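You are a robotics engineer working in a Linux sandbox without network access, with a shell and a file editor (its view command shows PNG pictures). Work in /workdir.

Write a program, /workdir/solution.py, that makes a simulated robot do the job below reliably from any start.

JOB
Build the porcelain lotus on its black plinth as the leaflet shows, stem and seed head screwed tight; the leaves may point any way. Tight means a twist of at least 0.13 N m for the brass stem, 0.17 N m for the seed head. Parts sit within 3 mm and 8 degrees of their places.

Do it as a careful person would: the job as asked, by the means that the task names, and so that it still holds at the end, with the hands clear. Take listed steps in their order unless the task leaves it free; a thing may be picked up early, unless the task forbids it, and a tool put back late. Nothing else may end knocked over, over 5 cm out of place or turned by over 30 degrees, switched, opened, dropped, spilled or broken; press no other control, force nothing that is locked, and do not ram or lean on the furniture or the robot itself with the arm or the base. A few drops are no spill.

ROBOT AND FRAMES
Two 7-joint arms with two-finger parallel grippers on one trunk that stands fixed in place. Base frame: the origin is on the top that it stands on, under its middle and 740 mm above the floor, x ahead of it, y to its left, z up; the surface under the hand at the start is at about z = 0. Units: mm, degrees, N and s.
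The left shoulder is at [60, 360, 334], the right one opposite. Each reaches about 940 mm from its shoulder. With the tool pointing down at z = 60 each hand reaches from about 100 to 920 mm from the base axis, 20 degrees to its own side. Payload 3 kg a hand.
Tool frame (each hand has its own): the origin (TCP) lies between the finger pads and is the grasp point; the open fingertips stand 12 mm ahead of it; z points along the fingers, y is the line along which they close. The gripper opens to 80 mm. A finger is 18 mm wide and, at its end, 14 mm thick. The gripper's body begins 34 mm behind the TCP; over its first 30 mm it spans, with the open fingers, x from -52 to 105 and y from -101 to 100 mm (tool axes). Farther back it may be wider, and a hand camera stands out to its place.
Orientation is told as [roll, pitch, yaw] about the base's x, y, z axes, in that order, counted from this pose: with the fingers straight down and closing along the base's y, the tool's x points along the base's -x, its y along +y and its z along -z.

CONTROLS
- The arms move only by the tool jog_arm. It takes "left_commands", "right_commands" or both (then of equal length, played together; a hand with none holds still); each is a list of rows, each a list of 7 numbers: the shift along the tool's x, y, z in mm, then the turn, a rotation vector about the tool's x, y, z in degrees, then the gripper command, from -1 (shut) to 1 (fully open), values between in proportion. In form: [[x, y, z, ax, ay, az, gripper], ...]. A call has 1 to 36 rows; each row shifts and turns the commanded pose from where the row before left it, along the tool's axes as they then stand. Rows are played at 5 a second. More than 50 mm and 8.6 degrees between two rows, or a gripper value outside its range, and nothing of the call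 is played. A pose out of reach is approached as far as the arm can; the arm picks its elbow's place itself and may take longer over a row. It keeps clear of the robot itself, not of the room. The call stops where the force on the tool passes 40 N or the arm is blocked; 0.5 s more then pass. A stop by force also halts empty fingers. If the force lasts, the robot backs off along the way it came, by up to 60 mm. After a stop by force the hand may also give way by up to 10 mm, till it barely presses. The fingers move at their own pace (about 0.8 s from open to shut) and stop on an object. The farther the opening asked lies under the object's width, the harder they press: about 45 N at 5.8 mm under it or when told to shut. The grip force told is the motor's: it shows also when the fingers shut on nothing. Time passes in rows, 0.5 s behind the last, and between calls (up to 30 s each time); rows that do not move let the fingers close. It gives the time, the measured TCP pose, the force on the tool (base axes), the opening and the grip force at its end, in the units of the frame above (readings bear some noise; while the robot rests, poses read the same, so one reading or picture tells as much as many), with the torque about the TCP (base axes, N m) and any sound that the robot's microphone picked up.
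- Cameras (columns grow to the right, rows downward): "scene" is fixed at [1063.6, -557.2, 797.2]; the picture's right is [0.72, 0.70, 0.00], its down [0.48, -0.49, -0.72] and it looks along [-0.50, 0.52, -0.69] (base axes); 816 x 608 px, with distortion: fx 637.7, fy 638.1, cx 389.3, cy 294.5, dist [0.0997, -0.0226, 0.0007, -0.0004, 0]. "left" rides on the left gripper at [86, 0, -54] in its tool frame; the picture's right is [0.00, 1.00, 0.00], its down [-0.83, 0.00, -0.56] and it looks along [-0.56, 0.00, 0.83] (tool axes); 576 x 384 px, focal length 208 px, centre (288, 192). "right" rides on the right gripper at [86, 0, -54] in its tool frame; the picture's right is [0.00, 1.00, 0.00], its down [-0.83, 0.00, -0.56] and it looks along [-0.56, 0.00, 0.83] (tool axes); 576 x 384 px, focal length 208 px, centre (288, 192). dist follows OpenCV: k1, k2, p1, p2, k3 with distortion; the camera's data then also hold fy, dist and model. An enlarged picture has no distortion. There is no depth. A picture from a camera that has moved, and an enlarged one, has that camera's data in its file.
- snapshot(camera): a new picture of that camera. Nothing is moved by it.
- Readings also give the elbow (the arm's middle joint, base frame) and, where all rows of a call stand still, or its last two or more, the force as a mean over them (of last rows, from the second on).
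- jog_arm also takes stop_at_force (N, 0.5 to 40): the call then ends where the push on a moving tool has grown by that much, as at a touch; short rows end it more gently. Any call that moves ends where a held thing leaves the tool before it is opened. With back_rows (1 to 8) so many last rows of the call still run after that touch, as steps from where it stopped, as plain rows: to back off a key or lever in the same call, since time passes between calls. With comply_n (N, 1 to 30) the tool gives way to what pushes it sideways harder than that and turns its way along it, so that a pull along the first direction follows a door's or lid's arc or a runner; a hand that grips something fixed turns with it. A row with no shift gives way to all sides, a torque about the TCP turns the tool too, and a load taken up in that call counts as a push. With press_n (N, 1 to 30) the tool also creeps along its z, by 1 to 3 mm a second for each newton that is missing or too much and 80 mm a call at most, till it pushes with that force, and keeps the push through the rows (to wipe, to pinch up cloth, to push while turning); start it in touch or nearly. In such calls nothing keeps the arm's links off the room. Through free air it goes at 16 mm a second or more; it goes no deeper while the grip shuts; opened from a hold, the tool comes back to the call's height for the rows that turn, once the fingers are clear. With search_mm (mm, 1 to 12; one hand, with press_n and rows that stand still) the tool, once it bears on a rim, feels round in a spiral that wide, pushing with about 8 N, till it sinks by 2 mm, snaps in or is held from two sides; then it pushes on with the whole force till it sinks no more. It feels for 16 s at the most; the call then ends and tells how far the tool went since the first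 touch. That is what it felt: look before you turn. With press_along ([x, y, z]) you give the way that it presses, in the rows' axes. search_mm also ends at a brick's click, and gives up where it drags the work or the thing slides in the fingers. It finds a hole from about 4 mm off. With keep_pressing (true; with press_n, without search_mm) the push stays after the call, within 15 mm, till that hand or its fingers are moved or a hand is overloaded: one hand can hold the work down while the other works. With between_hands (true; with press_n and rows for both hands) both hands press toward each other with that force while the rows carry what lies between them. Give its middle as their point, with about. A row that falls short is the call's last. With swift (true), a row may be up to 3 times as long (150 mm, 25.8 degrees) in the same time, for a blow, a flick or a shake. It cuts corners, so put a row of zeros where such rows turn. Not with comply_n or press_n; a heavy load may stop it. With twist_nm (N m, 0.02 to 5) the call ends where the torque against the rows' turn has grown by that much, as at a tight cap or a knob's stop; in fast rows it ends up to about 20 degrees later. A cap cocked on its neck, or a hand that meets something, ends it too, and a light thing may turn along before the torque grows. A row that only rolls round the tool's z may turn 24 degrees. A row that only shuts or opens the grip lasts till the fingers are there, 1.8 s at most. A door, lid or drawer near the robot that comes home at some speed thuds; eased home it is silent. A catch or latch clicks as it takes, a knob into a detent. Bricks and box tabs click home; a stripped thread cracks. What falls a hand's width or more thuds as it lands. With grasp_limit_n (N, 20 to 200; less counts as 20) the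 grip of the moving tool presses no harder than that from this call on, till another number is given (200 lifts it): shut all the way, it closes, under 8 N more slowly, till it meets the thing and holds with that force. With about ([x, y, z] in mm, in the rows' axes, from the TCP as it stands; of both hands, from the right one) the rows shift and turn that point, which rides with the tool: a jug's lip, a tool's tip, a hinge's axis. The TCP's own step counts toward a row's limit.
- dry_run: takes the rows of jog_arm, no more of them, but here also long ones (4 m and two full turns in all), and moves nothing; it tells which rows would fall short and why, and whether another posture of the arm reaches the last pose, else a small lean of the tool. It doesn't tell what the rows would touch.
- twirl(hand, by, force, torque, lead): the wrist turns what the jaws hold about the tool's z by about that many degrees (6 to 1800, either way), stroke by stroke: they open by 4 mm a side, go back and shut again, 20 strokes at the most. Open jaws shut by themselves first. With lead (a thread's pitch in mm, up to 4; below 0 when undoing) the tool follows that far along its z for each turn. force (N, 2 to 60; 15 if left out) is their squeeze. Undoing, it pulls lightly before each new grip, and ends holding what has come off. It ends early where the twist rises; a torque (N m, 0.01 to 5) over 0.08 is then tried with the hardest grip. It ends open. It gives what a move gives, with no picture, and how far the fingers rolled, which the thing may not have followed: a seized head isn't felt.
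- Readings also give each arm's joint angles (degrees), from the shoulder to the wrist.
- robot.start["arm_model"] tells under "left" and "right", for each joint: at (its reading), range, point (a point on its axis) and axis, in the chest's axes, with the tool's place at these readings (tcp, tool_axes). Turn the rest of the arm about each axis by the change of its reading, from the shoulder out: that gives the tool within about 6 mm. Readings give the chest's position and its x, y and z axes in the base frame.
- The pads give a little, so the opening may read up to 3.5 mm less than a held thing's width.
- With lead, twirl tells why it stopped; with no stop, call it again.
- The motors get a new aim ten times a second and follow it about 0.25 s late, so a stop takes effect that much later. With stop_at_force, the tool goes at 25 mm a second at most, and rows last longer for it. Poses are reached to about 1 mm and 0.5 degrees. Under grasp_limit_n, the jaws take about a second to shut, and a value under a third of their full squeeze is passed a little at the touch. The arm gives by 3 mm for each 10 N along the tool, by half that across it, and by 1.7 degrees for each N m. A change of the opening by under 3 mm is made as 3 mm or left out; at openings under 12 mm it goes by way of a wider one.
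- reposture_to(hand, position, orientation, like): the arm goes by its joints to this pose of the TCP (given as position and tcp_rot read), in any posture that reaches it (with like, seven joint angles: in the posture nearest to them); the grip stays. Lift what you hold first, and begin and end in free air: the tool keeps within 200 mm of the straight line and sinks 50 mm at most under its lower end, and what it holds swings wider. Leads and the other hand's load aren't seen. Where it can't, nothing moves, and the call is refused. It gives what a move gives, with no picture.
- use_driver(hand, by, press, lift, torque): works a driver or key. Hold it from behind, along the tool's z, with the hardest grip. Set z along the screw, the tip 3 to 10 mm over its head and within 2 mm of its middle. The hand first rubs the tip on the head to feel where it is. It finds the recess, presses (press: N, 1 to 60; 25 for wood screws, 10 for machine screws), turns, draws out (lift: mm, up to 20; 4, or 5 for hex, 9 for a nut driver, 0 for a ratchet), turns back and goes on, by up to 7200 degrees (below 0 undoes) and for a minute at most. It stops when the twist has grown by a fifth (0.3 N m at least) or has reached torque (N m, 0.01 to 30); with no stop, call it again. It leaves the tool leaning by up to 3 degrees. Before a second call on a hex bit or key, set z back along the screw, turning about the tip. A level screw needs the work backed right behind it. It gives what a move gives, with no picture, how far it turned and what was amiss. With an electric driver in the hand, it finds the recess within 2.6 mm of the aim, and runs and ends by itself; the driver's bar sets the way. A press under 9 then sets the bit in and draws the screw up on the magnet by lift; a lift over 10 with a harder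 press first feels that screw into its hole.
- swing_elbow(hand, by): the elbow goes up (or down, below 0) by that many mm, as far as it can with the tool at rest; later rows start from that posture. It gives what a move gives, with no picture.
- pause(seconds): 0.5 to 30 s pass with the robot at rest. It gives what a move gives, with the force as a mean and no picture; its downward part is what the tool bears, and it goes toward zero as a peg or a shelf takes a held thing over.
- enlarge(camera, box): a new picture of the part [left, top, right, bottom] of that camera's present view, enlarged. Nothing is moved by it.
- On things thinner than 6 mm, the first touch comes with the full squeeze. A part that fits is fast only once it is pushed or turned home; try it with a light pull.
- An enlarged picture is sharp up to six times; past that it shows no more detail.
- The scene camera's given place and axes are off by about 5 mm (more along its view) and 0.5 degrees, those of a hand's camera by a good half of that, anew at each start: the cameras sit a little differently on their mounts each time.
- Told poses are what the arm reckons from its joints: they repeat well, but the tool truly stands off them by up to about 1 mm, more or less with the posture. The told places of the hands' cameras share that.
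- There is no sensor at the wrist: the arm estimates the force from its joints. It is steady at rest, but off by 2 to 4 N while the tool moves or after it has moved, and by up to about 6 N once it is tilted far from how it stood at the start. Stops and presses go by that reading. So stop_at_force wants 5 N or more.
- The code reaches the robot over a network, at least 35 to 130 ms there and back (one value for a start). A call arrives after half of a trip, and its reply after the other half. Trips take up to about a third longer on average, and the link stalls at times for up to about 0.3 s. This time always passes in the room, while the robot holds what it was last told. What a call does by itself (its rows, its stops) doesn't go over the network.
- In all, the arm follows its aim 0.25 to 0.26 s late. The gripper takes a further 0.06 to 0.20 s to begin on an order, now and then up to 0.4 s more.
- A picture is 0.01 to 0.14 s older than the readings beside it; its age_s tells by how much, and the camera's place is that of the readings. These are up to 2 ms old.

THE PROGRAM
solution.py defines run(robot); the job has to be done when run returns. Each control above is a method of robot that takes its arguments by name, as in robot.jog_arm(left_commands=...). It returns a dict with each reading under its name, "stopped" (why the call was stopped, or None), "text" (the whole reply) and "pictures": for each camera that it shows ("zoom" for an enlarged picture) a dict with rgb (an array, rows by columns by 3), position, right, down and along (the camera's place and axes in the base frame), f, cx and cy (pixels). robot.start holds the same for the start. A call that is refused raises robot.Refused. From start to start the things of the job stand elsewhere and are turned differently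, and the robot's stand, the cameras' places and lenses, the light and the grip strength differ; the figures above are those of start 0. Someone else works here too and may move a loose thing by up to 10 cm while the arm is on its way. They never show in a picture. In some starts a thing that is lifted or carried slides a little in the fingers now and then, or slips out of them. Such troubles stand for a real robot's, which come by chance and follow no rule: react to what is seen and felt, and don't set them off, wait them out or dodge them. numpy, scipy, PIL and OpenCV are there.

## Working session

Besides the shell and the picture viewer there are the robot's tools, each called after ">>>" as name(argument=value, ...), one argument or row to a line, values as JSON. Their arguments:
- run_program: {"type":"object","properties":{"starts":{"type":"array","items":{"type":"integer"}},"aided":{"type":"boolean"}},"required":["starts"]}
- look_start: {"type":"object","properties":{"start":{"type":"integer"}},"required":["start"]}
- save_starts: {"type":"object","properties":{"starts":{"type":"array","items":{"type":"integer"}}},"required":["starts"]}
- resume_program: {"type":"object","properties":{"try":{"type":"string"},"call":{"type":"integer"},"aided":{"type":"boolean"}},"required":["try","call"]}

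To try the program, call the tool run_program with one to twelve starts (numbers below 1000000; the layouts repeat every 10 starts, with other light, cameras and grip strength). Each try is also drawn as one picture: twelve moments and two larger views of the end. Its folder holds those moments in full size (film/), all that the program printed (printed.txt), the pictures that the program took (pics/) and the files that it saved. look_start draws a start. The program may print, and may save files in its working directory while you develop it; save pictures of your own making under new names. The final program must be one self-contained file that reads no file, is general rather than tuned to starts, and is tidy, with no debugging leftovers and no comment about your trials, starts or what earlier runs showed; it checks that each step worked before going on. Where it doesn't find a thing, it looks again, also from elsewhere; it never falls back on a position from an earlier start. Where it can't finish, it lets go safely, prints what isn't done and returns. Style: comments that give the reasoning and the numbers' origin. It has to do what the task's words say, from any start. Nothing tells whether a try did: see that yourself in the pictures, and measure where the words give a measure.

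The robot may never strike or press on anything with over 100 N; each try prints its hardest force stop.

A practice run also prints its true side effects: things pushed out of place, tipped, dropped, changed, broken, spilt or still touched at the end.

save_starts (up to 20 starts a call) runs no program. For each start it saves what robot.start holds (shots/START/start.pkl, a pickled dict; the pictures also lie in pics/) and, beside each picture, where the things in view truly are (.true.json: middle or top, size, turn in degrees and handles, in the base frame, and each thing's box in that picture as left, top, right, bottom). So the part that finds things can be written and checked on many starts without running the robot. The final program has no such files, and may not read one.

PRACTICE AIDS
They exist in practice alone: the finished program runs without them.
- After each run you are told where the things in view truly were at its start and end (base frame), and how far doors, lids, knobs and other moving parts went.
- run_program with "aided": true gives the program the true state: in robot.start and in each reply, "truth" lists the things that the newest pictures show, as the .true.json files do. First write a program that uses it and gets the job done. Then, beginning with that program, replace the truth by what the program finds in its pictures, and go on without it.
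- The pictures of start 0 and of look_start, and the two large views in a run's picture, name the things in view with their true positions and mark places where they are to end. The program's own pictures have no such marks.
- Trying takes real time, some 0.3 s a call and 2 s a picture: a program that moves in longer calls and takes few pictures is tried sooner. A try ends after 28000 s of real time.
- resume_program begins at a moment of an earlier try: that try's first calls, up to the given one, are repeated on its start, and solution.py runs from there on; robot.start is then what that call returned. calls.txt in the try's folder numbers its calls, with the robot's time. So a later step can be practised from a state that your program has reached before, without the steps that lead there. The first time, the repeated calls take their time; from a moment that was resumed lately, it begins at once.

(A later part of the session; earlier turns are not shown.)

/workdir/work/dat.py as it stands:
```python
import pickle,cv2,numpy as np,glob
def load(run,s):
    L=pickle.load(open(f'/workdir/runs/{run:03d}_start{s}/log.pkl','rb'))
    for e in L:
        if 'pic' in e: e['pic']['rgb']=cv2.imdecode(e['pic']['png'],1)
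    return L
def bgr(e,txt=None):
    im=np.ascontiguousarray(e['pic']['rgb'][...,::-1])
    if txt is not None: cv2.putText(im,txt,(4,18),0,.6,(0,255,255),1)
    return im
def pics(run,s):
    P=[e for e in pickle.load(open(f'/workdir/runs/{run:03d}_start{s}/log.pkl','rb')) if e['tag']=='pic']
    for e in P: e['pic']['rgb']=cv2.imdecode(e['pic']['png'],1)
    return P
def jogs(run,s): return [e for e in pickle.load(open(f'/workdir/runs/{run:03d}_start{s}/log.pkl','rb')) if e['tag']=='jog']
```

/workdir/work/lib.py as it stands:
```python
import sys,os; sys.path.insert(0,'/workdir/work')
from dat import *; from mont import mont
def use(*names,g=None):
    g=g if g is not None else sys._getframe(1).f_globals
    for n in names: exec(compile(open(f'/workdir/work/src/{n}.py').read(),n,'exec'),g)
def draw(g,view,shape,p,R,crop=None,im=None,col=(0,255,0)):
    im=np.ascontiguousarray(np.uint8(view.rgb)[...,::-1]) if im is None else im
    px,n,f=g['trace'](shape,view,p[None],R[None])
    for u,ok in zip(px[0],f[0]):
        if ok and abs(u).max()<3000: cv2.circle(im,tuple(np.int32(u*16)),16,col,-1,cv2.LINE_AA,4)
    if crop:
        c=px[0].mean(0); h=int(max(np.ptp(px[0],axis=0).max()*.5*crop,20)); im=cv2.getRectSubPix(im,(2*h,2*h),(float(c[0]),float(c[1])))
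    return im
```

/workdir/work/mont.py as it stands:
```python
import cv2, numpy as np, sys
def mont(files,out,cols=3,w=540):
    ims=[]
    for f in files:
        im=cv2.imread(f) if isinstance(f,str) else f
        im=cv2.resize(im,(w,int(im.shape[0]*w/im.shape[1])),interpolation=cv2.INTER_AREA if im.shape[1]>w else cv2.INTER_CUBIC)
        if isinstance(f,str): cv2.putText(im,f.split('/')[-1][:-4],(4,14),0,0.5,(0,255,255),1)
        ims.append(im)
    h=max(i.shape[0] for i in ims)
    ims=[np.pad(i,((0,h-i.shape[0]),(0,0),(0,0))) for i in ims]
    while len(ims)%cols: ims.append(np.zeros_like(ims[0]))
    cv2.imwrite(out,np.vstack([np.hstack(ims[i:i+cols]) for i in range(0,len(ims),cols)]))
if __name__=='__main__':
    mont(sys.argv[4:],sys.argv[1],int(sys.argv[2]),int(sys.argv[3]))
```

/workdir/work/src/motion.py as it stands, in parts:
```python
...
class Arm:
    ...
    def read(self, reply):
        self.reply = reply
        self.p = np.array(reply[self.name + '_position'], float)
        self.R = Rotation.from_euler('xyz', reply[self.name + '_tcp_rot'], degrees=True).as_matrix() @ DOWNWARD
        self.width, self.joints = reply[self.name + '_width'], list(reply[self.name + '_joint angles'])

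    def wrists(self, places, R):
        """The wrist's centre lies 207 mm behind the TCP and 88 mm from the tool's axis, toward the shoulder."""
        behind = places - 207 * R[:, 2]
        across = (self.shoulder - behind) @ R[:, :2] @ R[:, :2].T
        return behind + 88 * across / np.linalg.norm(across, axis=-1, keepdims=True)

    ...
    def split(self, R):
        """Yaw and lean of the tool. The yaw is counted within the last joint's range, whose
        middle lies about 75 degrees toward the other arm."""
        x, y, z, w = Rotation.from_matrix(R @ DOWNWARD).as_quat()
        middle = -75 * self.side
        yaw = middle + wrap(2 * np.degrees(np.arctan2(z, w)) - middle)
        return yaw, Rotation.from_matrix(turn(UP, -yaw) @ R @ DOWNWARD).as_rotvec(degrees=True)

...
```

View /workdir/work/a.png

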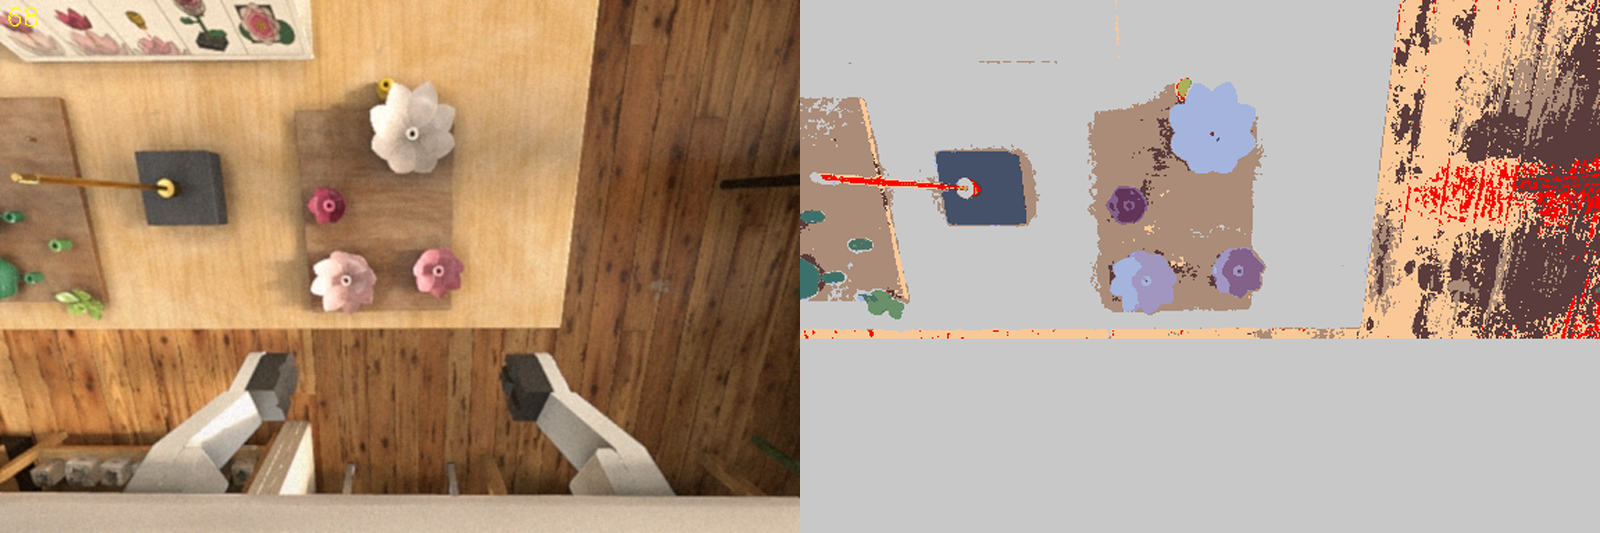

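```bash
cd /workdir/work; cat > t_fold.py <<'EOF'
from lib import *
use('motion')
import re
np.set_printoptions(suppress=True, precision=1, linewidth=200)
class A(Arm):
    def __init__(s,n): s.name=n; s.side=1 if n=='left' else -1; s.shoulder=np.array([60,360*s.side,334])
rows=[]
for d in sorted(glob.glob('/workdir/runs/02[1-5]_start*')):
    run,s=map(int,re.findall(r'(\d+)_start(\d+)',d)[0])
    try: J=jogs(run,s)
    except Exception: continue
    for e in J:
        a=A(e['hand']); a.read(e['r'])
        span=np.linalg.norm(a.wrists(a.p,a.R)-a.shoulder)
        rows.append((span,a.joints[3]))
        st=e['r']['stopped'] or ''
        if 'passed its limit' in st: print(run,s,e['clock'],e['ctx'],e['hand'],re.findall(r'at (\d+) N',st),a.p,np.round(a.joints),round(span),len(e['rows']))
rows=np.array(rows)
for lo in range(160,300,10):
    m=(rows[:,0]>=lo)&(rows[:,0]<lo+10)
    if m.any(): print(lo,m.sum(),np.percentile(rows[m,1],[0,50,100]))
EOF
python3 t_fold.py; python3 -c "
import pickle; s=pickle.load(open('/workdir/shots/0/start.pkl','rb')); print([j['range'] for j in s['arm_model']['left']['joints']] if 'joints' in s['arm_model']['left'] else s['arm_model']['left'])"
```

```text
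21 1000 873.5 line_up right ['46'] [484.3 -19.2 229. ] [-12.   3.  47. 142. -46.  11. -96.] 373 1
21 1000 905.0 line_up right ['48'] [486.3 -12.9 234.8] [-47.  35.  88. 136. -80.  41. -86.] 384 1
21 1000 936.5 line_up right ['46'] [482.8 -17.  229.4] [-48.  38.  89. 137. -84.  42. -75.] 376 1
21 1000 967.8 line_up right ['48'] [483.6 -13.  232. ] [-47.  41.  90. 136. -85.  46. -84.] 380 1
21 1000 1088.0 line_up left ['48'] [475.6  -0.1 229.7] [ 79.   5. -34. 134. -43.  33. -72.] 416 1
21 1000 1377.9 turn_ring left ['40'] [478.8  50.3 195.1] [106.  17. -69. 133.  23.  41. 109.] 430 1
21 1000 1642.7 turn_ring left ['48'] [489.6  48.7 195.2] [114.  42. -81. 128.  51.  55.  78.] 441 1
21 1002 87.9 pick_up left ['40'] [412.8 662.4  12.8] [-30.  28.  -7. 141.  28.  11. -63.] 388 1
21 1003 415.7 pick_up right ['43'] [ 595.3 -100.9   56.4] [-12.  42.  37. 114. -33.  36.  10.] 514 1
21 1003 764.9 pick_up left ['40'] [483.  115.4  19.8] [ 19.  28.   9. 137. -15.  16.   1.] 414 1
21 1005 1340.3 thread left ['40'] [467.6 -11.3 231.6] [ 20.   8.  23. 124.  -4.  48.  68.] 476 1
21 1007 359.9 pick_up right ['40'] [ 405.2 -444.4   12.8] [-16.  20.   1. 160.  -5.   0. -96.] 291 1
21 69 698.7 hold_plinth right ['40'] [464.  -64.4  43.2] [-19.  41.  37. 134.  93.  44.  10.] 388 1
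22 73 689.2 hold_plinth right ['40'] [472.9 -63.2  42.7] [-15.  41.  33. 132.  93.  47.  11.] 398 6
24 2003 491.8 pick_up right ['40'] [ 589.6 -430.4   22. ] [-13.  32.   4. 128.  -6.  20.   1.] 459 1
24 2003 567.7 pick_up right ['46'] [ 273.3 -312.3   20.3] [-27.  15.  24. 166.  45.  33. -16.] 241 1
24 2004 928.4 pick_up left ['43'] [615.7 172.8  22.3] [  49.   42.  -30.  115.   42.   34. -112.] 509 1
24 2004 976.6 pick_up left ['41'] [615.1 172.1  22.6] [  45.   41.  -25.  115.   38.   32. -108.] 509 1
24 2004 1025.7 pick_up left ['42'] [615.2 172.7  22.3] [  39.   39.  -20.  116.   31.   30. -104.] 509 1
24 83 582.6 pick_up left ['40'] [566.3 431.1  20.6] [ -4.  30.  -3. 132.  24.  18. -29.] 433 1
25 2013 446.2 put_back right ['40'] [ 460.2 -239.8   22.6] [ 10.  22.   4. 150. -11.   8. -28.] 346 1
25 2013 698.1 pick_up right ['40'] [ 477.1 -169.1   32.6] [ -8.  33.  20. 129.  40.  49.  31.] 445 1
25 2015 277.0 line_up left ['63'] [310.1 272.5 132.9] [ 37. -13.   5. 172. -60.  52. -27.] 198 6
25 2015 297.8 line_up left ['107'] [308.7 272.3 130.2] [ 37. -13.   4. 172. -60.  52. -27.] 198 6
25 2017 107.0 pick_up right ['40'] [ 403.9 -444.8   12.5] [  -2.   20.   -3.  158.   36.    2. -126.] 290 1
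25 2018 783.2 pick_up right ['40'] [ 463.7 -240.8   22.5] [  37.   23.  -15.  148.   31.   11. -164.] 350 1
170 2 [165.  168.2 171.4]
180 14 [169.5 173.7 173.9]
190 13 [166.7 171.7 172.7]
200 415 [164.  173.7 173.9]
210 128 [161.6 166.2 173.8]
220 126 [159.5 168.8 172.5]
230 83 [160.3 169.1 170.8]
240 154 [152.3 167.9 169.1]
250 153 [139.1 166.  167.3]
260 198 [153.3 164.2 165.6]
270 418 [151.9 162.6 163.8]
280 332 [145.1 160.6 162.1]
290 333 [141.  158.8 160.3]
{'at': [8.83, -13.84, 8.89, 135.32, 2.45, 58.32, 16.13], 'range': [[-164.0, 164.0], [-99.0, 99.0], [-164.0, 164.0], [6.0, 174.0], [-164.0, 164.0], [-33.0, 179.0], [-209.0, 119.0]], 'point': [[60.0, 360.0, 0.0], [60.0, 360.0, 0.0], [-14.7, 371.6, 306.9], [61.6, 346.8, 326.4], [416.1, 240.4, 195.3], [416.1, 240.4, 195.3], [500.8, 215.9, 88.3]], 'axis': [[0.0, 0.0, -1.0], [0.1535, 0.9882, 0.0], [0.2363, -0.0367, -0.971], [0.3, 0.9532, 0.037], [-0.8179, 0.237, 0.5242], [0.2787, 0.9604, 0.0005], [-0.0012, -0.0002, 1.0]], 'slides': [False, False, False, False, False, False, False], 'tcp': [500.9, 215.9, -11.7], 'tool_axes': [[-1.0, 0.0008, -0.0012], [0.0008, 1.0, 0.0002], [0.0012, 0.0002, -1.0]]}
```

```bash
cd /workdir/work; python3 mont.py a.png 2 800 ../runs/025_start2015/film/06_279s.png ../runs/025_start2015/film/11_830s.png; python3 - <<'EOF'
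from lib import *
for e in jogs(25,2015):
    if 276<e['clock']<278 or 297<e['clock']<298 or 317<e['clock']<318.5: print(e['r']['text'][:900]); print('--')
EOF
```

```text
clock: 277.0
left_position: [310.1, 272.5, 132.9]
left_tcp_rot: [-0.1, 45.5, -119.5]
left_force: [-1.4, -2.8, 1.4]
left_ft_torque: [0.25, 0.01, 0.05]
left_width: 40.3
left_grasp_force: 0.1
left_joint angles: [36.8, -13.4, 4.6, 171.8, -59.8, 52.4, -27.4]
left_elbow: [60.9, 350.8, 660.1]
right_position: [558.7, -329.6, 388.1]
right_tcp_rot: [0.0, 22.1, 0.0]
right_force: [1.2, -0.6, 0.1]
right_ft_torque: [-0.06, 0.07, -0.25]
right_width: 79.6
right_grasp_force: 0.0
right_joint angles: [5.7, 4.1, -2.8, 102.5, 1.3, 95.5, 2.8]
right_elbow: [164.0, -354.0, 643.2]
left joints allow a turn about the tool's z of: [180.0, -140.0]
the left forearm leant on something, up to 101 N
chest position: [-0.1, -0.2, 334.0]
chest axes: [[1.0, 0.0, 0.0], [0.0, 1.0, 0.0], [0.0, 0.0, 1.0]]
stops so far: 1, the hardest at 63 N
stopped in row 5 (left hand): the force on the tool passed its limit at 63 N (the readi
--
clock: 277.9
left_position: [310.2, 272.5, 133.0]
left_tcp_rot: [0.0, 45.5, -119.5]
left_force: [-1.4, -2.8, 1.4]
left_mean force: [-1.43, -2.83, 1.44]
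left_ft_torque: [0.24, 0.01, 0.04]
left_width: 48.4
left_grasp_force: 0.1
left_joint angles: [36.8, -13.4, 4.6, 171.8, -59.8, 52.4, -27.4]
left_elbow: [60.9, 350.8, 660.1]
right_position: [558.7, -329.5, 388.2]
right_tcp_rot: [0.0, 22.1, 0.0]
right_force: [1.0, -0.7, 0.4]
right_mean force: [1.06, -0.64, 0.36]
right_ft_torque: [-0.03, 0.04, -0.25]
right_width: 79.6
right_grasp_force: 0.1
right_joint angles: [5.7, 4.1, -2.8, 102.5, 1.3, 95.6, 2.8]
right_elbow: [164.0, -354.0, 643.2]
left joints allow a turn about the tool's z of: [180.0, -140.0]
chest position: [-0.1, -0.2, 334.0]
chest axes: [[1.0, 0.0, 0.0], [0.0, 1.0, 0.0], [0.0, 0.0, 1.0]]
stops so far: 1, the hardest at 63 N
--
clock: 297.8
left_position: [308.7, 272.3, 130.2]
left_tcp_rot: [-0.2, 45.5, -119.6]
left_force: [-0.5, -2.9, 1.4]
left_ft_torque: [0.06, 0.11, 0.09]
left_width: 40.0
left_grasp_force: 0.1
left_joint angles: [37.3, -12.7, 4.1, 171.7, -60.2, 52.3, -26.7]
left_elbow: [65.1, 348.9, 660.1]
right_position: [559.3, -329.7, 388.4]
right_tcp_rot: [0.0, 22.1, 0.0]
right_force: [1.1, 0.0, -1.0]
right_ft_torque: [-0.03, 0.14, -0.27]
right_width: 79.6
right_grasp_force: 0.1
right_joint angles: [5.7, 4.1, -2.8, 102.5, 1.3, 95.6, 2.8]
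right_elbow: [164.9, -354.1, 643.0]
left joints allow a turn about the tool's z of: [180.0, -140.0]
the left forearm leant on something, up to 26 N
chest position: [-0.1, -0.2, 334.0]
chest axes: [[1.0, -0.0001, 0.0], [0.0001, 1.0, 0.0], [0.0, 0.0, 1.0]]
stops so far: 2, the hardest at 107 N
stopped in row 5 (left hand): the force on the tool passed its limit at 107 N (t
--
clock: 318.0
left_position: [309.9, 272.2, 115.3]
left_tcp_rot: [0.0, 45.1, -119.6]
left_force: [-1.0, -3.3, 2.1]
left_ft_torque: [0.22, 0.02, -0.04]
left_width: 40.0
left_grasp_force: 0.1
left_joint angles: [35.9, -8.8, 4.5, 170.9, -63.4, 50.3, -23.3]
left_elbow: [83.0, 335.0, 659.0]
right_position: [559.0, -329.1, 388.6]
right_tcp_rot: [0.0, 22.1, 0.0]
right_force: [0.5, -0.5, -1.9]
right_ft_torque: [0.06, 0.25, -0.3]
right_width: 79.6
right_grasp_force: 0.0
right_joint angles: [5.7, 4.1, -2.7, 102.5, 1.3, 95.6, 2.8]
right_elbow: [163.9, -354.0, 643.1]
left joints allow a turn about the tool's z of: [180.0, -140.0]
the left forearm leant on something, up to 19 N
chest position: [-0.1, -0.2, 334.0]
chest axes: [[1.0, -0.0001, 0.0], [0.0001, 1.0, 0.0], [0.0, 0.0, 1.0]]
stops so far: 3, the hardest at 107 N
stopped in row 5 (left hand): the arm was blocked; the commanded pose is now the m
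--
```

View /workdir/work/a.png

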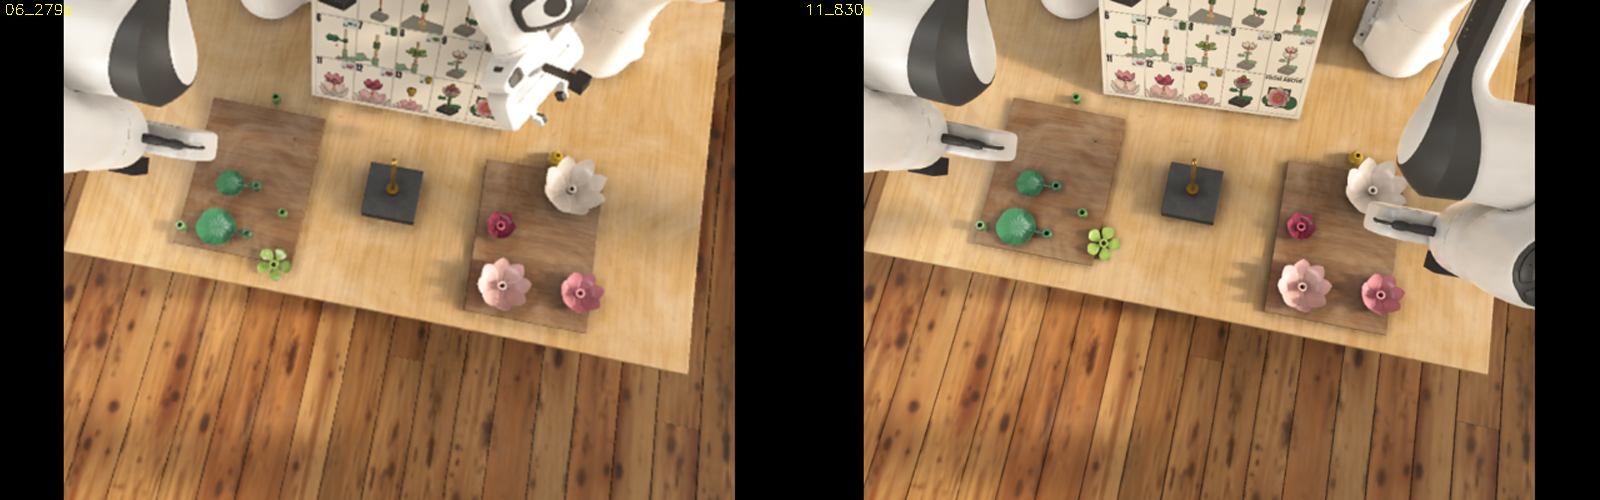

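```bash
cd /workdir/work; cat > t_leant.py <<'EOF'
from lib import *
import re
from collections import Counter
np.set_printoptions(suppress=True, precision=0, linewidth=200)
C=Counter()
for d in sorted(glob.glob('/workdir/runs/0[2-9]*_start*')):
    run,s=map(int,re.findall(r'(\d+)_start(\d+)',d)[0])
    if run<int(sys.argv[1]): continue
    try: J=jogs(run,s)
    except Exception: continue
    for e in J:
        h=e['hand']; r=e['r']
        for l in r['text'].split('\n'):
            if not re.match(r'(clock|left_|right_|chest|stops so far|left joints|right joints)',l):
                C[re.sub(r'[-\d.]+','#',l)[:110]]+=1
                if 'lean' in l: print(run,s,e['clock'],e['ctx'],l,np.array(r[h+'_position']),np.array(r[h+'_tcp_rot']),np.array(r[h+'_joint angles']))
for k,v in C.most_common(40): print(v,k)
EOF
python3 t_leant.py 20 | cut -c1-220
```

```text
20 56 546.9 approach the left upper arm leant on something, up to 5 N [526.  52. 243.] [-0.  0. 13.] [ 145.  -23. -108.  122.  -26.   54.   65.]
20 56 554.1 thread the left upper arm leant on something, up to 5 N [469.  41. 179.] [-0.  3. 13.] [ 150.  -23. -112.  131.  -28.   45.   70.]
21 1000 1167.6 pick_up the left forearm leant on something, up to 11 N [572.  33.  22.] [  -0.  -22. -160.] [  40.   46.  -13.   98.   31.   56. -152.]
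21 1000 1168.5 pick_up the left forearm leant on something, up to 12 N [572.  33.  22.] [   0.  -22. -160.] [  40.   46.  -13.   98.   32.   56. -152.]
21 1000 1169.5 pick_up the left forearm leant on something, up to 7 N [570.  35.  34.] [  -0.  -22. -160.] [  40.   44.  -13.   99.   31.   57. -152.]
21 1000 1182.1 put_back the left forearm leant on something, up to 5 N [573.  34.  22.] [   0.  -22. -160.] [  39.   45.  -12.   98.   31.   56. -152.]
21 1000 1183.5 let_go the left forearm leant on something, up to 5 N [573.  33.  22.] [   0.  -22. -160.] [  40.   46.  -13.   98.   32.   56. -153.]
21 1000 1217.8 pick_up the left forearm leant on something, up to 47 N [585.  39.  40.] [-1. 15. 71.] [ 56.  42. -27. 110.  54.  40.  61.]
21 1000 1219.0 pick_up the left forearm leant on something, up to 9 N [580.  48.  80.] [ 0. 14. 70.] [ 58.  36. -30. 113.  49.  43.  64.]
21 1000 1251.5 pick_up the left forearm leant on something, up to 46 N [586.  38.  40.] [-1. 14. 71.] [ 57.  42. -28. 109.  55.  40.  61.]
21 1000 1252.7 pick_up the left forearm leant on something, up to 12 N [579.  48.  80.] [ 0. 14. 70.] [ 59.  37. -31. 113.  50.  43.  64.]
21 1000 1284.4 pick_up the left forearm leant on something, up to 47 N [585.  38.  40.] [-1. 14. 70.] [ 58.  43. -30. 109.  56.  41.  61.]
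21 1000 1285.6 pick_up the left forearm leant on something, up to 10 N [580.  47.  81.] [ 0. 14. 70.] [ 60.  37. -33. 112.  51.  44.  63.]
21 1000 1317.6 pick_up the left forearm leant on something, up to 45 N [585.  39.  40.] [-1. 14. 70.] [ 58.  43. -30. 110.  57.  41.  60.]
21 1000 1318.8 pick_up the left forearm leant on something, up to 11 N [580.  48.  80.] [ 0. 14. 70.] [ 60.  38. -33. 112.  51.  44.  63.]
21 1000 1350.8 pick_up the left forearm leant on something, up to 46 N [585.  38.  40.] [-1. 14. 70.] [ 60.  44. -32. 109.  58.  42.  59.]
21 1000 1351.9 pick_up the left forearm leant on something, up to 12 N [580.  48.  80.] [ 0. 14. 70.] [ 62.  38. -35. 112.  53.  45.  62.]
24 2001 435.7 line_up the right forearm leant on something, up to 22 N [ 573. -145.   94.] [-23.   1.  -1.] [-87. -70. 108. 113.  52.  65.  -3.]
24 2001 436.6 line_up the right forearm leant on something, up to 41 N [ 575. -144.   93.] [-22.   1.  -1.] [-87. -70. 108. 113.  52.  64.  -3.]
24 2001 437.6 line_up the right forearm leant on something, up to 42 N [ 576. -143.   91.] [-22.   1.  -1.] [-87. -70. 108. 113.  53.  64.  -3.]
24 2001 438.6 let_go the right forearm leant on something, up to 4 N [ 576. -143.   91.] [-22.   1.  -1.] [-87. -70. 108. 113.  53.  64.  -3.]
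24 2001 455.4 line_up the right forearm leant on something, up to 48 N [ 572. -143.  100.] [-7. 22. 69.] [-93. -53. 118. 115.  34.  55. -63.]
24 2001 456.3 line_up the right forearm leant on something, up to 38 N [ 574. -142.  100.] [-7. 21. 69.] [-94. -53. 118. 115.  34.  54. -63.]
24 2001 457.2 line_up the right forearm leant on something, up to 33 N [ 577. -140.   98.] [-7. 20. 68.] [-94. -53. 118. 115.  35.  54. -63.]
24 2001 458.2 let_go the right forearm leant on something, up to 8 N [ 576. -140.   98.] [-7. 20. 68.] [-94. -53. 118. 115.  35.  54. -63.]
24 2001 459.1 let_go the right forearm leant on something, up to 5 N [ 576. -126.  135.] [-7. 20. 68.] [-91. -51. 114. 114.  32.  58. -62.]
24 2001 474.0 line_up the right forearm leant on something, up to 97 N [ 572. -146.   92.] [-20. -10. -28.] [-86. -75. 105. 112.  57.  68.  24.]
24 2001 474.9 line_up the right forearm leant on something, up to 31 N [ 573. -145.   91.] [-20. -10. -28.] [-86. -74. 105. 113.  57.  68.  24.]
24 2001 475.9 line_up the right forearm leant on something, up to 42 N [ 576. -144.   91.] [-20. -10. -29.] [-86. -74. 105. 112.  58.  67.  24.]
24 2001 494.2 line_up the right forearm leant on something, up to 31 N [ 574. -145.  114.] [  5.  22. 101.] [-98. -45. 122. 116.  23.  52. -86.]
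24 2001 495.1 line_up the right forearm leant on something, up to 25 N [ 574. -144.  101.] [  5.  22. 100.] [-98. -46. 124. 116.  24.  50. -86.]
24 2001 496.0 line_up the right forearm leant on something, up to 39 N [ 576. -143.  101.] [  4.  22. 100.] [-99. -46. 124. 116.  24.  50. -86.]
24 2001 496.9 let_go the right forearm leant on something, up to 16 N [ 576. -143.  100.] [  4.  22. 100.] [-99. -46. 124. 116.  24.  50. -86.]
24 2001 497.9 let_go the right forearm leant on something, up to 8 N [ 576. -129.  137.] [  4.  22. 100.] [-96. -44. 120. 115.  22.  54. -85.]
24 2001 514.5 line_up the right forearm leant on something, up to 58 N [ 574. -145.   96.] [ 17.  16. 132.] [-102.  -44.  127.  115.   20.   51. -115.]
24 2001 515.4 line_up the right forearm leant on something, up to 53 N [ 576. -144.   95.] [ 16.  16. 132.] [-102.  -44.  128.  115.   21.   51. -115.]
24 2001 516.3 line_up the right forearm leant on something, up to 37 N [ 577. -143.   95.] [ 15.  16. 132.] [-102.  -44.  128.  115.   21.   50. -115.]
24 2001 915.8 line_up the right upper arm leant on something, up to 42 N [ 413. -431.   88.] [ -0.   1. -73.] [-91. -77.  97. 155.  91.  76.   8.]
24 2004 295.8 line_up the right forearm leant on something, up to 86 N [ 599. -127.   66.] [ 0. 40. 80.] [ 20.  46.  15.  92. -40.  79. -26.]
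24 2004 297.2 pick_up the right forearm leant on something, up to 37 N [ 601. -128.   65.] [-1. 40. 79.] [ 19.  46.  15.  93. -40.  77. -26.]
24 2004 298.2 pick_up the right forearm leant on something, up to 37 N [ 603. -129.   64.] [-1. 39. 79.] [ 19.  45.  15.  94. -40.  76. -25.]
24 2004 299.1 pick_up the right forearm leant on something, up to 39 N [ 603. -130.   63.] [-1. 38. 79.] [ 19.  45.  15.  94. -40.  76. -25.]
24 2006 259.3 pick_up the left forearm leant on something, up to 44 N [533. 177.  48.] [-1. -1.  0.] [-106.  -39.  132.  131.   57.   34.  -18.]
24 2006 260.3 pick_up the left forearm leant on something, up to 12 N [528. 177.  83.] [ 0.  0. -0.] [-100.  -34.  126.  133.   50.   37.  -14.]
24 2006 279.4 pick_up the left forearm leant on something, up to 44 N [533. 177.  48.] [-1. -0. 31.] [-106.  -38.  133.  131.   56.   34.   13.]
24 2006 280.3 pick_up the left forearm leant on something, up to 7 N [529. 178.  84.] [ 0.  0. 30.] [-100.  -34.  126.  133.   50.   37.   17.]
25 2010 181.9 line_up the left wrist leant on something, up to 16 N [346.  63.  89.] [ -0.  45. 170.] [  24.    9.   26.  154. -123.   36.  -24.]
25 2010 182.8 line_up the left wrist leant on something, up to 13 N [347.  63.  75.] [ -0.  45. 170.] [  24.   12.   26.  154. -125.   39.  -22.]
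25 2010 183.8 line_up the left wrist leant on something, up to 8 N [345.  64.  64.] [ -0.  45. 170.] [  24.   15.   26.  153. -126.   40.  -21.]
25 2015 277.0 line_up the left forearm leant on something, up to 101 N [310. 272. 133.] [  -0.   46. -120.] [ 37. -13.   5. 172. -60.  52. -27.]
25 2015 297.8 line_up the left forearm leant on something, up to 26 N [309. 272. 130.] [  -0.   46. -120.] [ 37. -13.   4. 172. -60.  52. -27.]
25 2015 318.0 line_up the left forearm leant on something, up to 19 N [310. 272. 115.] [   0.   45. -120.] [ 36.  -9.   4. 171. -63.  50. -23.]
25 2015 326.4 let_go the left forearm leant on something, up to 10 N [293. 246.  88.] [   0.   45. -120.] [ 38.  -0.   9. 168. -63.  50. -16.]
1670 hardest press of base, trunk or arm so far: # N
1156 stopped in row # (left hand): the force on the tool changed by as much as was asked; the commanded pose now li
522 stopped in row # (right hand): the force on the tool changed by as much as was asked; the commanded pose now l
314 left hand out of reach, approached as far as the arm can: row # (row #: the arm would meet the robot's body; s
53 heard: thud
27 left hand out of reach, approached as far as the arm can: row # (row #: joint #, # at its end (# is at the sho
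24 the right forearm leant on something, up to # N
23 the left forearm leant on something, up to # N
23 right hand out of reach, approached as far as the arm can: row # (row #: joint #, # at its end (# is at the sh
21 right hand out of reach, approached as far as the arm can: row # (row #: joint #, #, # at its end (# is at the
18 stopped in row # (right hand): the arm was blocked (forearm on something outside); the commanded pose is now t
16 stopped in row # (right hand): the force on the tool passed its limit at # N (the readings are from after the 
15 stopped in row # (left hand): the held thing left the tool; the commanded pose is now the measured one
12 stopped in row # (left hand): the force on the tool passed its limit at # N (the readings are from after the s
12 left hand out of reach, approached as far as the arm can: row # (row #: the arm is stretched; short by # mm an
12 right hand out of reach, approached as far as the arm can: row # (row #: the arm is stretched; short by # mm a
7 stopped in row # (left hand): the arm was blocked (forearm on something outside); the commanded pose is now th
4 stopped in row # (right hand): the held thing left the tool; the commanded pose is now the measured one
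4 heard: thud, thud
4 left hand out of reach, approached as far as the arm can: row # (row #: joint # at its end (# is at the should
4 right hand out of reach, approached as far as the arm can: row # (row #: joint # at its end (# is at the shoul
3 the left wrist leant on something, up to # N
2 the left upper arm leant on something, up to # N
2 heard: crash
2 stopped in row # (left hand): the arm was blocked; the commanded pose is now the measured one
1 stopped in row # (right hand): the arm was blocked; the commanded pose is now the measured one
1 the right upper arm leant on something, up to # N
1 stopped in row # (right hand): the arm was blocked (upper arm on something outside); the commanded pose is now
1 stopped in row # (left hand): the arm was blocked (hand on something outside); the commanded pose is now the m
1 stopped in row # (left hand): the arm was blocked (arm near the robot's body); the commanded pose is now the m
```

```bash
cd /workdir/work; for s in 2010 2011 2013 2017 2018; do echo == $s; grep "CYCLE" ../runs/025_start$s/log.txt | grep -v "CYCLE [a-z ]* 0 " | cut -c1-330; done
```

```text
== 2010
[ 156.2] CYCLE widest ring 1 TRUE [371.0, 353.0, 32.0] yaw -42.0 tilt 0 est tilt 0 | the  slipped out | OK pitch -2 dtilt 2 err [ 0.3 -0.6 -0.1]
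[ 368.0] CYCLE seed head FAILED TRUE [381.0, 58.0, 12.0] yaw 74.0 tilt 71 est tilt 71 | the  lay awkwardly | the  lay awkwardly | the  lay awkwardly | the  lay awkwardly | the  is no longer where it was | the  lay awkwardly
[ 452.4] CYCLE widest ring 1 TRUE [471.0, 427.0, 27.0] yaw -49.0 tilt 15 est tilt 14 | the  slipped out | OK pitch -3 dtilt 2 err [-0.9 -1.2  0.7]
[ 512.4] CYCLE bead 1 TRUE [385.0, -314.0, 19.0] yaw 44.0 tilt 90 est tilt 90 | the  is no longer where it was | OK pitch 90 dtilt 0 err [ 0.5 -0.7 -0.2]
[ 643.7] CYCLE bead 2 TRUE [364.0, -341.0, 19.0] yaw 24.0 tilt 90 est tilt 90 | the  is no longer where it was | the  lay awkwardly | OK pitch 90 dtilt 0 err [-0.3  1.5 -0.7]
[ 824.7] CYCLE widest ring 4 TRUE [351.0, 371.0, 29.0] yaw 55.0 tilt 21 est tilt 21 | something is in the way to the  | the  cannot be made out in the han | the  cannot be made out in the han | the left arm is at its limits | OK pitch 12 dtilt -1 err [ 1.7  0.  -1.2]
== 2011
[ 245.2] CYCLE bead FAILED TRUE [417.0, -436.0, 9.0] yaw -42.0 tilt 90 | no  is to be seen
[ 346.3] CYCLE seed head 1 TRUE [540.0, 155.0, 14.0] yaw -74.0 tilt 90 est tilt 90 | the  lay awkwardly | OK pitch -50 dtilt 0 err [ 0.3 -0.5 -0.3] | threaded
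[ 550.2] CYCLE seed head 4 TRUE [277.0, 347.0, 13.0] yaw -149.0 tilt 90 est tilt 90 | the  lay awkwardly | the  lay awkwardly | the  lay awkwardly | the  lay awkwardly | OK pitch -51 dtilt 1 err [-0.4 -0.   0.2] | threaded
[ 661.2] CYCLE seed head 1 TRUE [368.0, 246.0, 23.0] yaw -41.0 tilt 90 est tilt 90 | the  slipped out | OK pitch 67 dtilt -1 err [-1.4 -0.5  1.1] | threaded
[ 772.4] CYCLE seed head 1 TRUE [516.0, 434.0, 13.0] yaw -104.0 tilt 90 est tilt 90 | the  lay awkwardly | OK pitch 67 dtilt -0 err [-0.2 -0.   1.5] | threaded
== 2013
[ 276.3] CYCLE seed head 3 TRUE [521.0, 352.0, 23.0] yaw 68.0 tilt 180 est tilt 180 | the  lay awkwardly | the  lay awkwardly | the  lay awkwardly | OK pitch -50 dtilt -0 err [ 0.5 -0.1  0. ] | threaded
[ 478.2] CYCLE bead 1 TRUE [558.0, -154.0, 9.0] yaw 53.0 tilt 90 est tilt 90 | the  lay awkwardly | OK pitch 91 dtilt 0 err [ 0.2 -0.4  1.1]
[ 607.3] CYCLE seed head 1 TRUE [589.0, 423.0, 13.0] yaw -172.0 tilt 180 est tilt 180 | the  lay awkwardly | OK pitch 68 dtilt 0 err [0.2 0.3 1.6] | threaded
[ 780.5] CYCLE bead FAILED TRUE [476.0, -167.0, 9.0] yaw -143.0 tilt 90 est tilt 90 | the  is no longer where it was | something is in the way to the  | the jaws did not close on the  | something is in the way to the  | something is in the way to the  | the right arm is at its limits
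== 2017
[ 134.9] CYCLE bead 1 TRUE [403.0, -445.0, 9.0] yaw -5.0 tilt 90 est tilt 90 | the jaws did not close on the  | OK pitch 90 dtilt -0 err [0.5 0.2 1.5]
[ 484.8] CYCLE seed head 5 TRUE [286.0, 338.0, 45.0] yaw 18.0 tilt 44 est tilt 180 | the  lay awkwardly | the  lay awkwardly | the  lay awkwardly | the  lay awkwardly | the  lay awkwardly | OK pitch -51 dtilt 0 err [ 0.5  0.6 -0.9] | threaded
[ 772.9] CYCLE seed head 1 TRUE [403.0, 208.0, 23.0] yaw 104.0 tilt 90 est tilt 90 | the  lay awkwardly | OK pitch 67 dtilt -1 err [-0.9 -0.6  0.7] | threaded
== 2018
[ 322.5] CYCLE seed head 4 TRUE [506.0, 112.0, 12.0] yaw 13.0 tilt 71 est tilt 71 | the  lay awkwardly | the  lay awkwardly | the  is no longer where it was | the  is no longer where it was | OK pitch 69 dtilt 1 err [-0.4 -0.2  1.7] | threaded
[ 849.8] CYCLE bead 4 TRUE [591.0, -167.0, 9.0] yaw -24.0 tilt 90 est tilt 90 | something is in the way to the  | the  lay awkwardly | something is in the way to the  | the  lay awkwardly | OK pitch 90 dtilt -0 err [1.5 1.9 0.4]
```

```bash
cd /workdir/work; f() { awk -v a=$2 -v b=$3 '{t=substr($0,2,6)+0} t>=a && t<=b' ../runs/025_start$1/log.txt | grep -v "fit_plinth\|jog" | cut -c1-170; echo; }; f 2010 165 368; f 2011 400 550; f 2017 300 484
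```

```text
[ 165.1] == 3 seed head
[ 173.6]   #42 recognise seed head at [380.    58.62  20.  ] 0.40 seed head [367.    59.56   7.2 ] ax [53.29 -9.77 18.65] yaw 35.4 TRUE [381.0, 58.0, 12.0] yaw 74.0 tilt 
[ 173.6]   grasp left [387.46  55.8   21.86] -190 [ 0. 45. -0.] out [0. 0. 0.]
[ 183.8]   #43 line_up 0.48 seed head [369.45  59.66   7.2 ] ax [53.39 -9.19 18.65] yaw 52.0 TRUE [381.0, 58.0, 12.0] yaw 74.0 tilt 71
[ 194.0] FLIP
[ 203.6] SETBACK in pick_up the seed head lay awkwardly
[ 214.9]   #48 recognise seed head at [460.   296.81  20.  ] 0.77 seed head [459.94 297.83  37.  ] ax [  0.    0.  -57.3] yaw 180.0 TRUE [461.0, 298.0, 23.0] yaw 92.0 til
[ 214.9]   grasp left [459.94 297.83  26.5 ] -20 [-0. 45.  0.] out [0. 0. 0.]
[ 220.4]   #49 line_up 0.57 seed head [461.   298.02  37.  ] ax [  0.    0.  -57.3] yaw 180.0 TRUE [461.0, 298.0, 23.0] yaw 92.0 tilt 180
[ 242.2] SETBACK in pick_up the seed head lay awkwardly
[ 249.8]   #54 recognise seed head at [480.   297.92  20.  ] 0.61 seed head [466.68 302.1   23.4 ] ax [ 54.59 -17.39  -0.  ] yaw -12.6 TRUE [480.0, 298.0, 23.0] yaw 73.0 
[ 249.8]   grasp left [479.07 298.16  26.4 ] 72 [0. 0. 0.] out [0. 0. 0.]
[ 255.8]   #55 line_up 0.49 seed head [467.86 302.49  23.4 ] ax [ 54.6  -17.37  -0.  ] yaw 19.4 TRUE [480.0, 298.0, 23.0] yaw 73.0 tilt 90
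[ 273.3] SETBACK in pick_up the seed head lay awkwardly
[ 281.5]   #60 recognise seed head at [462.   298.02  20.  ] 0.61 seed head [447.11 303.35  23.4 ] ax [ 54.64 -17.24   0.  ] yaw -12.5 TRUE [461.0, 300.0, 23.0] yaw 72.0 
[ 281.5]   grasp left [459.51 299.43  26.4 ] -108 [0. 0. 0.] out [0. 0. 0.]
[ 287.7]   #61 line_up 0.62 seed head [448.35 302.77  23.4 ] ax [ 55.23 -15.23   0.  ] yaw 13.6 TRUE [461.0, 300.0, 23.0] yaw 72.0 tilt 90
[ 307.8] SETBACK in pick_up the seed head lay awkwardly
[ 318.4]   #66 recognise seed head at [460.   301.41  20.  ] 0.61 seed head [447.2  304.04  23.4 ] ax [ 55.52 -14.15  -0.  ] yaw -14.3 TRUE [461.0, 301.0, 23.0] yaw 75.0 
[ 318.4]   grasp left [468.52 298.6   30.07] -14 [ 0. 40. -0.] out [0. 0. 0.]
[ 323.4]   #67 line_up 0.10 seed head [442.94 303.69  23.4 ] ax [ 55.71 -13.4   -0.  ] yaw 22.5 TRUE [552.0, 278.0, 23.0] yaw 88.0 tilt 180
[ 323.4] SETBACK in line_up the seed head is no longer where it was
[ 334.4]   #72 recognise seed head at [550.   274.82  20.  ] 0.73 seed head [550.59 277.12  37.  ] ax [  0.    0.  -57.3] yaw -90.0 TRUE [552.0, 278.0, 23.0] yaw 88.0 til
[ 334.4]   grasp left [550.59 277.12  26.5 ] -180 [ 0. 45. -0.] out [0. 0. 0.]
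[ 343.6]   #73 line_up 0.65 seed head [552.31 277.08  37.  ] ax [  0.    0.  -57.3] yaw -90.0 TRUE [552.0, 278.0, 23.0] yaw 88.0 tilt 180
[ 362.6] SETBACK in pick_up the seed head lay awkwardly
[ 368.0] CYCLE seed head FAILED TRUE [381.0, 58.0, 12.0] yaw 74.0 tilt 71 est tilt 71 | the  lay awkwardly | the  lay awkwardly | the  lay awkwardly | the  lay awkwardly 
[ 368.0] == 4 bead

[ 404.3]   #98 line_up 0.59 seed head [270.12 357.98  13.4 ] ax [ 31.83 -47.64   0.  ] yaw 2.1 TRUE [277.0, 347.0, 13.0] yaw -149.0 tilt 90
[ 422.3] SETBACK in pick_up the seed head lay awkwardly
[ 428.6]   #103 recognise seed head at [500.   298.32  20.  ] 0.48 seed head [489.2  310.51  23.4 ] ax [ 34.95 -45.4   -0.  ] yaw -52.4 TRUE [499.0, 299.0, 23.0] yaw -145
[ 428.6]   grasp left [497.13 300.21  26.4 ] -142 [0. 0. 0.] out [0. 0. 0.]
[ 435.5]   #104 line_up 0.52 seed head [489.85 309.47  23.4 ] ax [ 35.64 -44.87  -0.  ] yaw -23.6 TRUE [499.0, 299.0, 23.0] yaw -145.0 tilt 90
[ 450.9] SETBACK in pick_up the seed head lay awkwardly
[ 460.5]   #109 recognise seed head at [502.   297.82  20.  ] 0.55 seed head [490.36 310.41  23.4 ] ax [ 37.96 -42.91  -0.  ] yaw -43.4 TRUE [500.0, 300.0, 23.0] yaw -141
[ 460.5]   grasp left [498.98 300.67  26.4 ] 41 [0. 0. 0.] out [0. 0. 0.]
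[ 465.6]   #110 line_up 0.61 seed head [492.08 310.82  23.4 ] ax [ 38.26 -42.65  -0.  ] yaw -23.0 TRUE [500.0, 300.0, 23.0] yaw -141.0 tilt 90
[ 482.7] SETBACK in pick_up the seed head lay awkwardly
[ 489.7]   #115 recognise seed head at [500.   296.92  20.  ] 0.58 seed head [488.63 309.52  23.4 ] ax [ 40.78 -40.24  -0.  ] yaw 5.5 TRUE [499.0, 299.0, 23.0] yaw -138.0
[ 489.7]   grasp left [497.88 300.39  26.4 ] -135 [ 0.  0. -0.] out [0. 0. 0.]
[ 497.2]   #116 line_up 0.51 seed head [488.57 308.36  23.4 ] ax [ 41.24 -39.78  -0.  ] yaw 54.1 TRUE [499.0, 299.0, 23.0] yaw -138.0 tilt 90
[ 514.9] SETBACK in pick_up the seed head lay awkwardly
[ 523.8]   #121 recognise seed head at [502.   321.22  20.  ] 0.60 seed head [490.75 329.8   23.4 ] ax [ 43.22 -37.62   0.  ] yaw -10.9 TRUE [501.0, 321.0, 23.0] yaw -134
[ 523.8]   grasp left [507.34 315.36  30.07] -41 [-0. 40.  0.] out [0. 0. 0.]
[ 528.1]   #122 line_up 0.64 seed head [491.26 330.22  23.4 ] ax [ 42.08 -38.88   0.  ] yaw 35.4 TRUE [501.0, 321.0, 23.0] yaw -134.0 tilt 90
[ 537.5]     picked seed head [12.14  0.12 19.03] ax [-43.76  -0.31 -36.98] yaw 78.6 w 25.4 30.3
[ 537.5]   #123 look_in_hand 0.57 seed head [492.03 328.81 247.45] ax [ 42.08 -38.87  -1.27] yaw 65.2 TRUE [502.0, 320.0, 247.0] yaw -132.0 tilt 90
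[ 537.5]     held seed head [10.41  0.11 18.23] ax [-44.53  -0.31 -36.07] yaw 108.6 w 25.4
[ 540.9]   #124 post [465.19  -8.76   0.  ] plinth [462.69  -6.51   0.  ]
[ 540.9]   #125 look_in_hand 0.43 seed head [503.27 -19.29 229.09] ax [ 42.02 -14.17  36.3 ] yaw 115.5 TRUE [512.0, -22.0, 237.0] yaw -98.0 tilt 49
[ 540.9]     held seed head [10.34  0.11 18.37] ax [-44.43  -0.31 -36.21] yaw 134.6 w 25.4
[ 545.9]   #126 look_in_hand 0.51 seed head [465.7   -9.55 228.86] ax [-0.29 -0.09 57.32] yaw 161.5 TRUE [464.0, -9.0, 241.0] yaw -93.0 tilt 1
[ 545.9]     held seed head [10.12  0.11 18.58] ax [-44.19  -0.31 -36.52] yaw -179.4 w 25.4
[ 549.2]   threaded base [466.11  -9.17 212.9 ] lowest 212.0 tcp [458.5  -6.8 232.5] -18 [ -0.14 -50.7    0.  ] [-1.3, 1.1, 1.5]

[ 300.5]   #65 recognise seed head at [326.   326.75  20.  ] 0.68 seed head [321.45 325.47  27.  ] ax [ -0.    0.  -57.3] yaw 180.0 TRUE [286.0, 338.0, 45.0] yaw 18.0 til
[ 300.5]   grasp left [321.45 325.47  16.5 ] 10 [ 0. 45. -0.] out [0. 0. 0.]
[ 304.6]   #66 line_up 0.62 seed head [320.02 325.64  27.  ] ax [ -0.    0.  -57.3] yaw -132.2 TRUE [286.0, 338.0, 45.0] yaw 18.0 tilt 44
[ 324.7] SETBACK in pick_up the seed head lay awkwardly
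[ 331.4]   #71 recognise seed head at [498.   297.75  20.  ] 0.61 seed head [485.08 294.84  23.4 ] ax [55.55 14.02  0.  ] yaw 39.2 TRUE [497.0, 297.0, 23.0] yaw 103.0 til
[ 331.4]   grasp left [497.69 298.02  27.57] -76 [ 0. 25.  0.] out [0. 0. 0.]
[ 336.7]   #72 line_up 0.73 seed head [484.01 294.43  23.4 ] ax [55.85 12.79  0.  ] yaw 81.9 TRUE [497.0, 297.0, 23.0] yaw 103.0 tilt 90
[ 354.7] SETBACK in pick_up the seed head lay awkwardly
[ 362.6]   #77 recognise seed head at [502.   299.25  20.  ] 0.60 seed head [489.13 297.43  23.4 ] ax [55.4  14.63  0.  ] yaw 14.8 TRUE [501.0, 300.0, 23.0] yaw 103.0 til
[ 362.6]   grasp left [501.7  300.75  26.4 ] -75 [0. 0. 0.] out [0. 0. 0.]
[ 368.7]   #78 line_up 0.74 seed head [488.04 297.44  23.4 ] ax [55.76 13.19  0.  ] yaw 45.3 TRUE [501.0, 300.0, 23.0] yaw 103.0 tilt 90
[ 387.2] SETBACK in pick_up the seed head lay awkwardly
[ 395.3]   #83 recognise seed head at [502.   300.85  20.  ] 0.62 seed head [489.36 297.53  23.4 ] ax [55.31 14.95  0.  ] yaw 45.1 TRUE [501.0, 300.0, 23.0] yaw 103.0 til
[ 395.3]   grasp left [501.91 300.93  26.4 ] -75 [0. 0. 0.] out [0. 0. 0.]
[ 401.4]   #84 line_up 0.73 seed head [488.23 297.56  23.4 ] ax [55.7  13.44  0.  ] yaw 75.6 TRUE [501.0, 300.0, 23.0] yaw 103.0 tilt 90
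[ 419.4] SETBACK in pick_up the seed head lay awkwardly
[ 426.6]   #89 recognise seed head at [502.   300.15  20.  ] 0.62 seed head [489.73 297.18  23.4 ] ax [55.28 15.06  0.  ] yaw 40.3 TRUE [502.0, 300.0, 23.0] yaw 104.0 til
[ 426.6]   grasp left [502.27 300.6   26.4 ] -75 [0. 0. 0.] out [0. 0. 0.]
[ 432.2]   #90 line_up 0.74 seed head [488.65 296.92  23.4 ] ax [55.65 13.62  0.  ] yaw 78.8 TRUE [502.0, 300.0, 23.0] yaw 104.0 tilt 90
[ 450.4] SETBACK in pick_up the seed head lay awkwardly
[ 457.6]   #95 recognise seed head at [502.   300.57  20.  ] 0.62 seed head [488.21 297.55  23.4 ] ax [55.26 15.15  0.  ] yaw 45.3 TRUE [500.0, 300.0, 23.0] yaw 104.0 til
[ 457.6]   grasp left [509.43 303.36  30.07] 15 [ 0. 40. -0.] out [0. 0. 0.]
[ 461.6]   #96 line_up 0.59 seed head [486.45 297.37  23.4 ] ax [55.76 13.2   0.  ] yaw 79.3 TRUE [500.0, 300.0, 23.0] yaw 104.0 tilt 90
[ 471.3]     picked seed head [13.03  0.02 19.79] ax [-44.08  -0.06 -36.6 ] yaw 66.0 w 25.2 29.4
[ 471.3]   #97 look_in_hand 0.47 seed head [486.83 298.61 247.21] ax [55.78 13.1  -0.5 ] yaw 111.2 TRUE [499.0, 301.0, 248.0] yaw 103.0 tilt 90
[ 471.3]     held seed head [11.44  0.02 19.86] ax [-44.43  -0.06 -36.2 ] yaw 98.0 w 25.2
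[ 474.6]   #98 post [470.06  -9.77   0.  ] plinth [469.97  -8.75   0.  ]
[ 474.6]   #99 look_in_hand 0.43 seed head [505.45 -20.65 233.53] ax [ 41.59 -13.55  37.03] yaw 79.6 TRUE [517.0, -25.0, 239.0] yaw 62.0 tilt 50
[ 474.6]     held seed head [14.71  0.02 16.89] ax [-43.71  -0.05 -37.08] yaw 98.0 w 25.2
[ 479.7]   #100 look_in_hand 0.47 seed head [474.68 -11.29 228.7 ] ax [ 0.72 -0.11 57.32] yaw 86.5 TRUE [474.0, -11.0, 241.0] yaw 58.0 tilt 1
[ 479.7]     held seed head [12.03  0.02 20.03] ax [-44.24  -0.06 -36.47] yaw 104.0 w 25.2
[ 483.9]   threaded base [470.3   -9.84 212.57] lowest 212.0 tcp [462.9  -7.5 234.6] -18 [  0.07 -50.4    0.  ] [-3.1, 0.0, -0.8]
```

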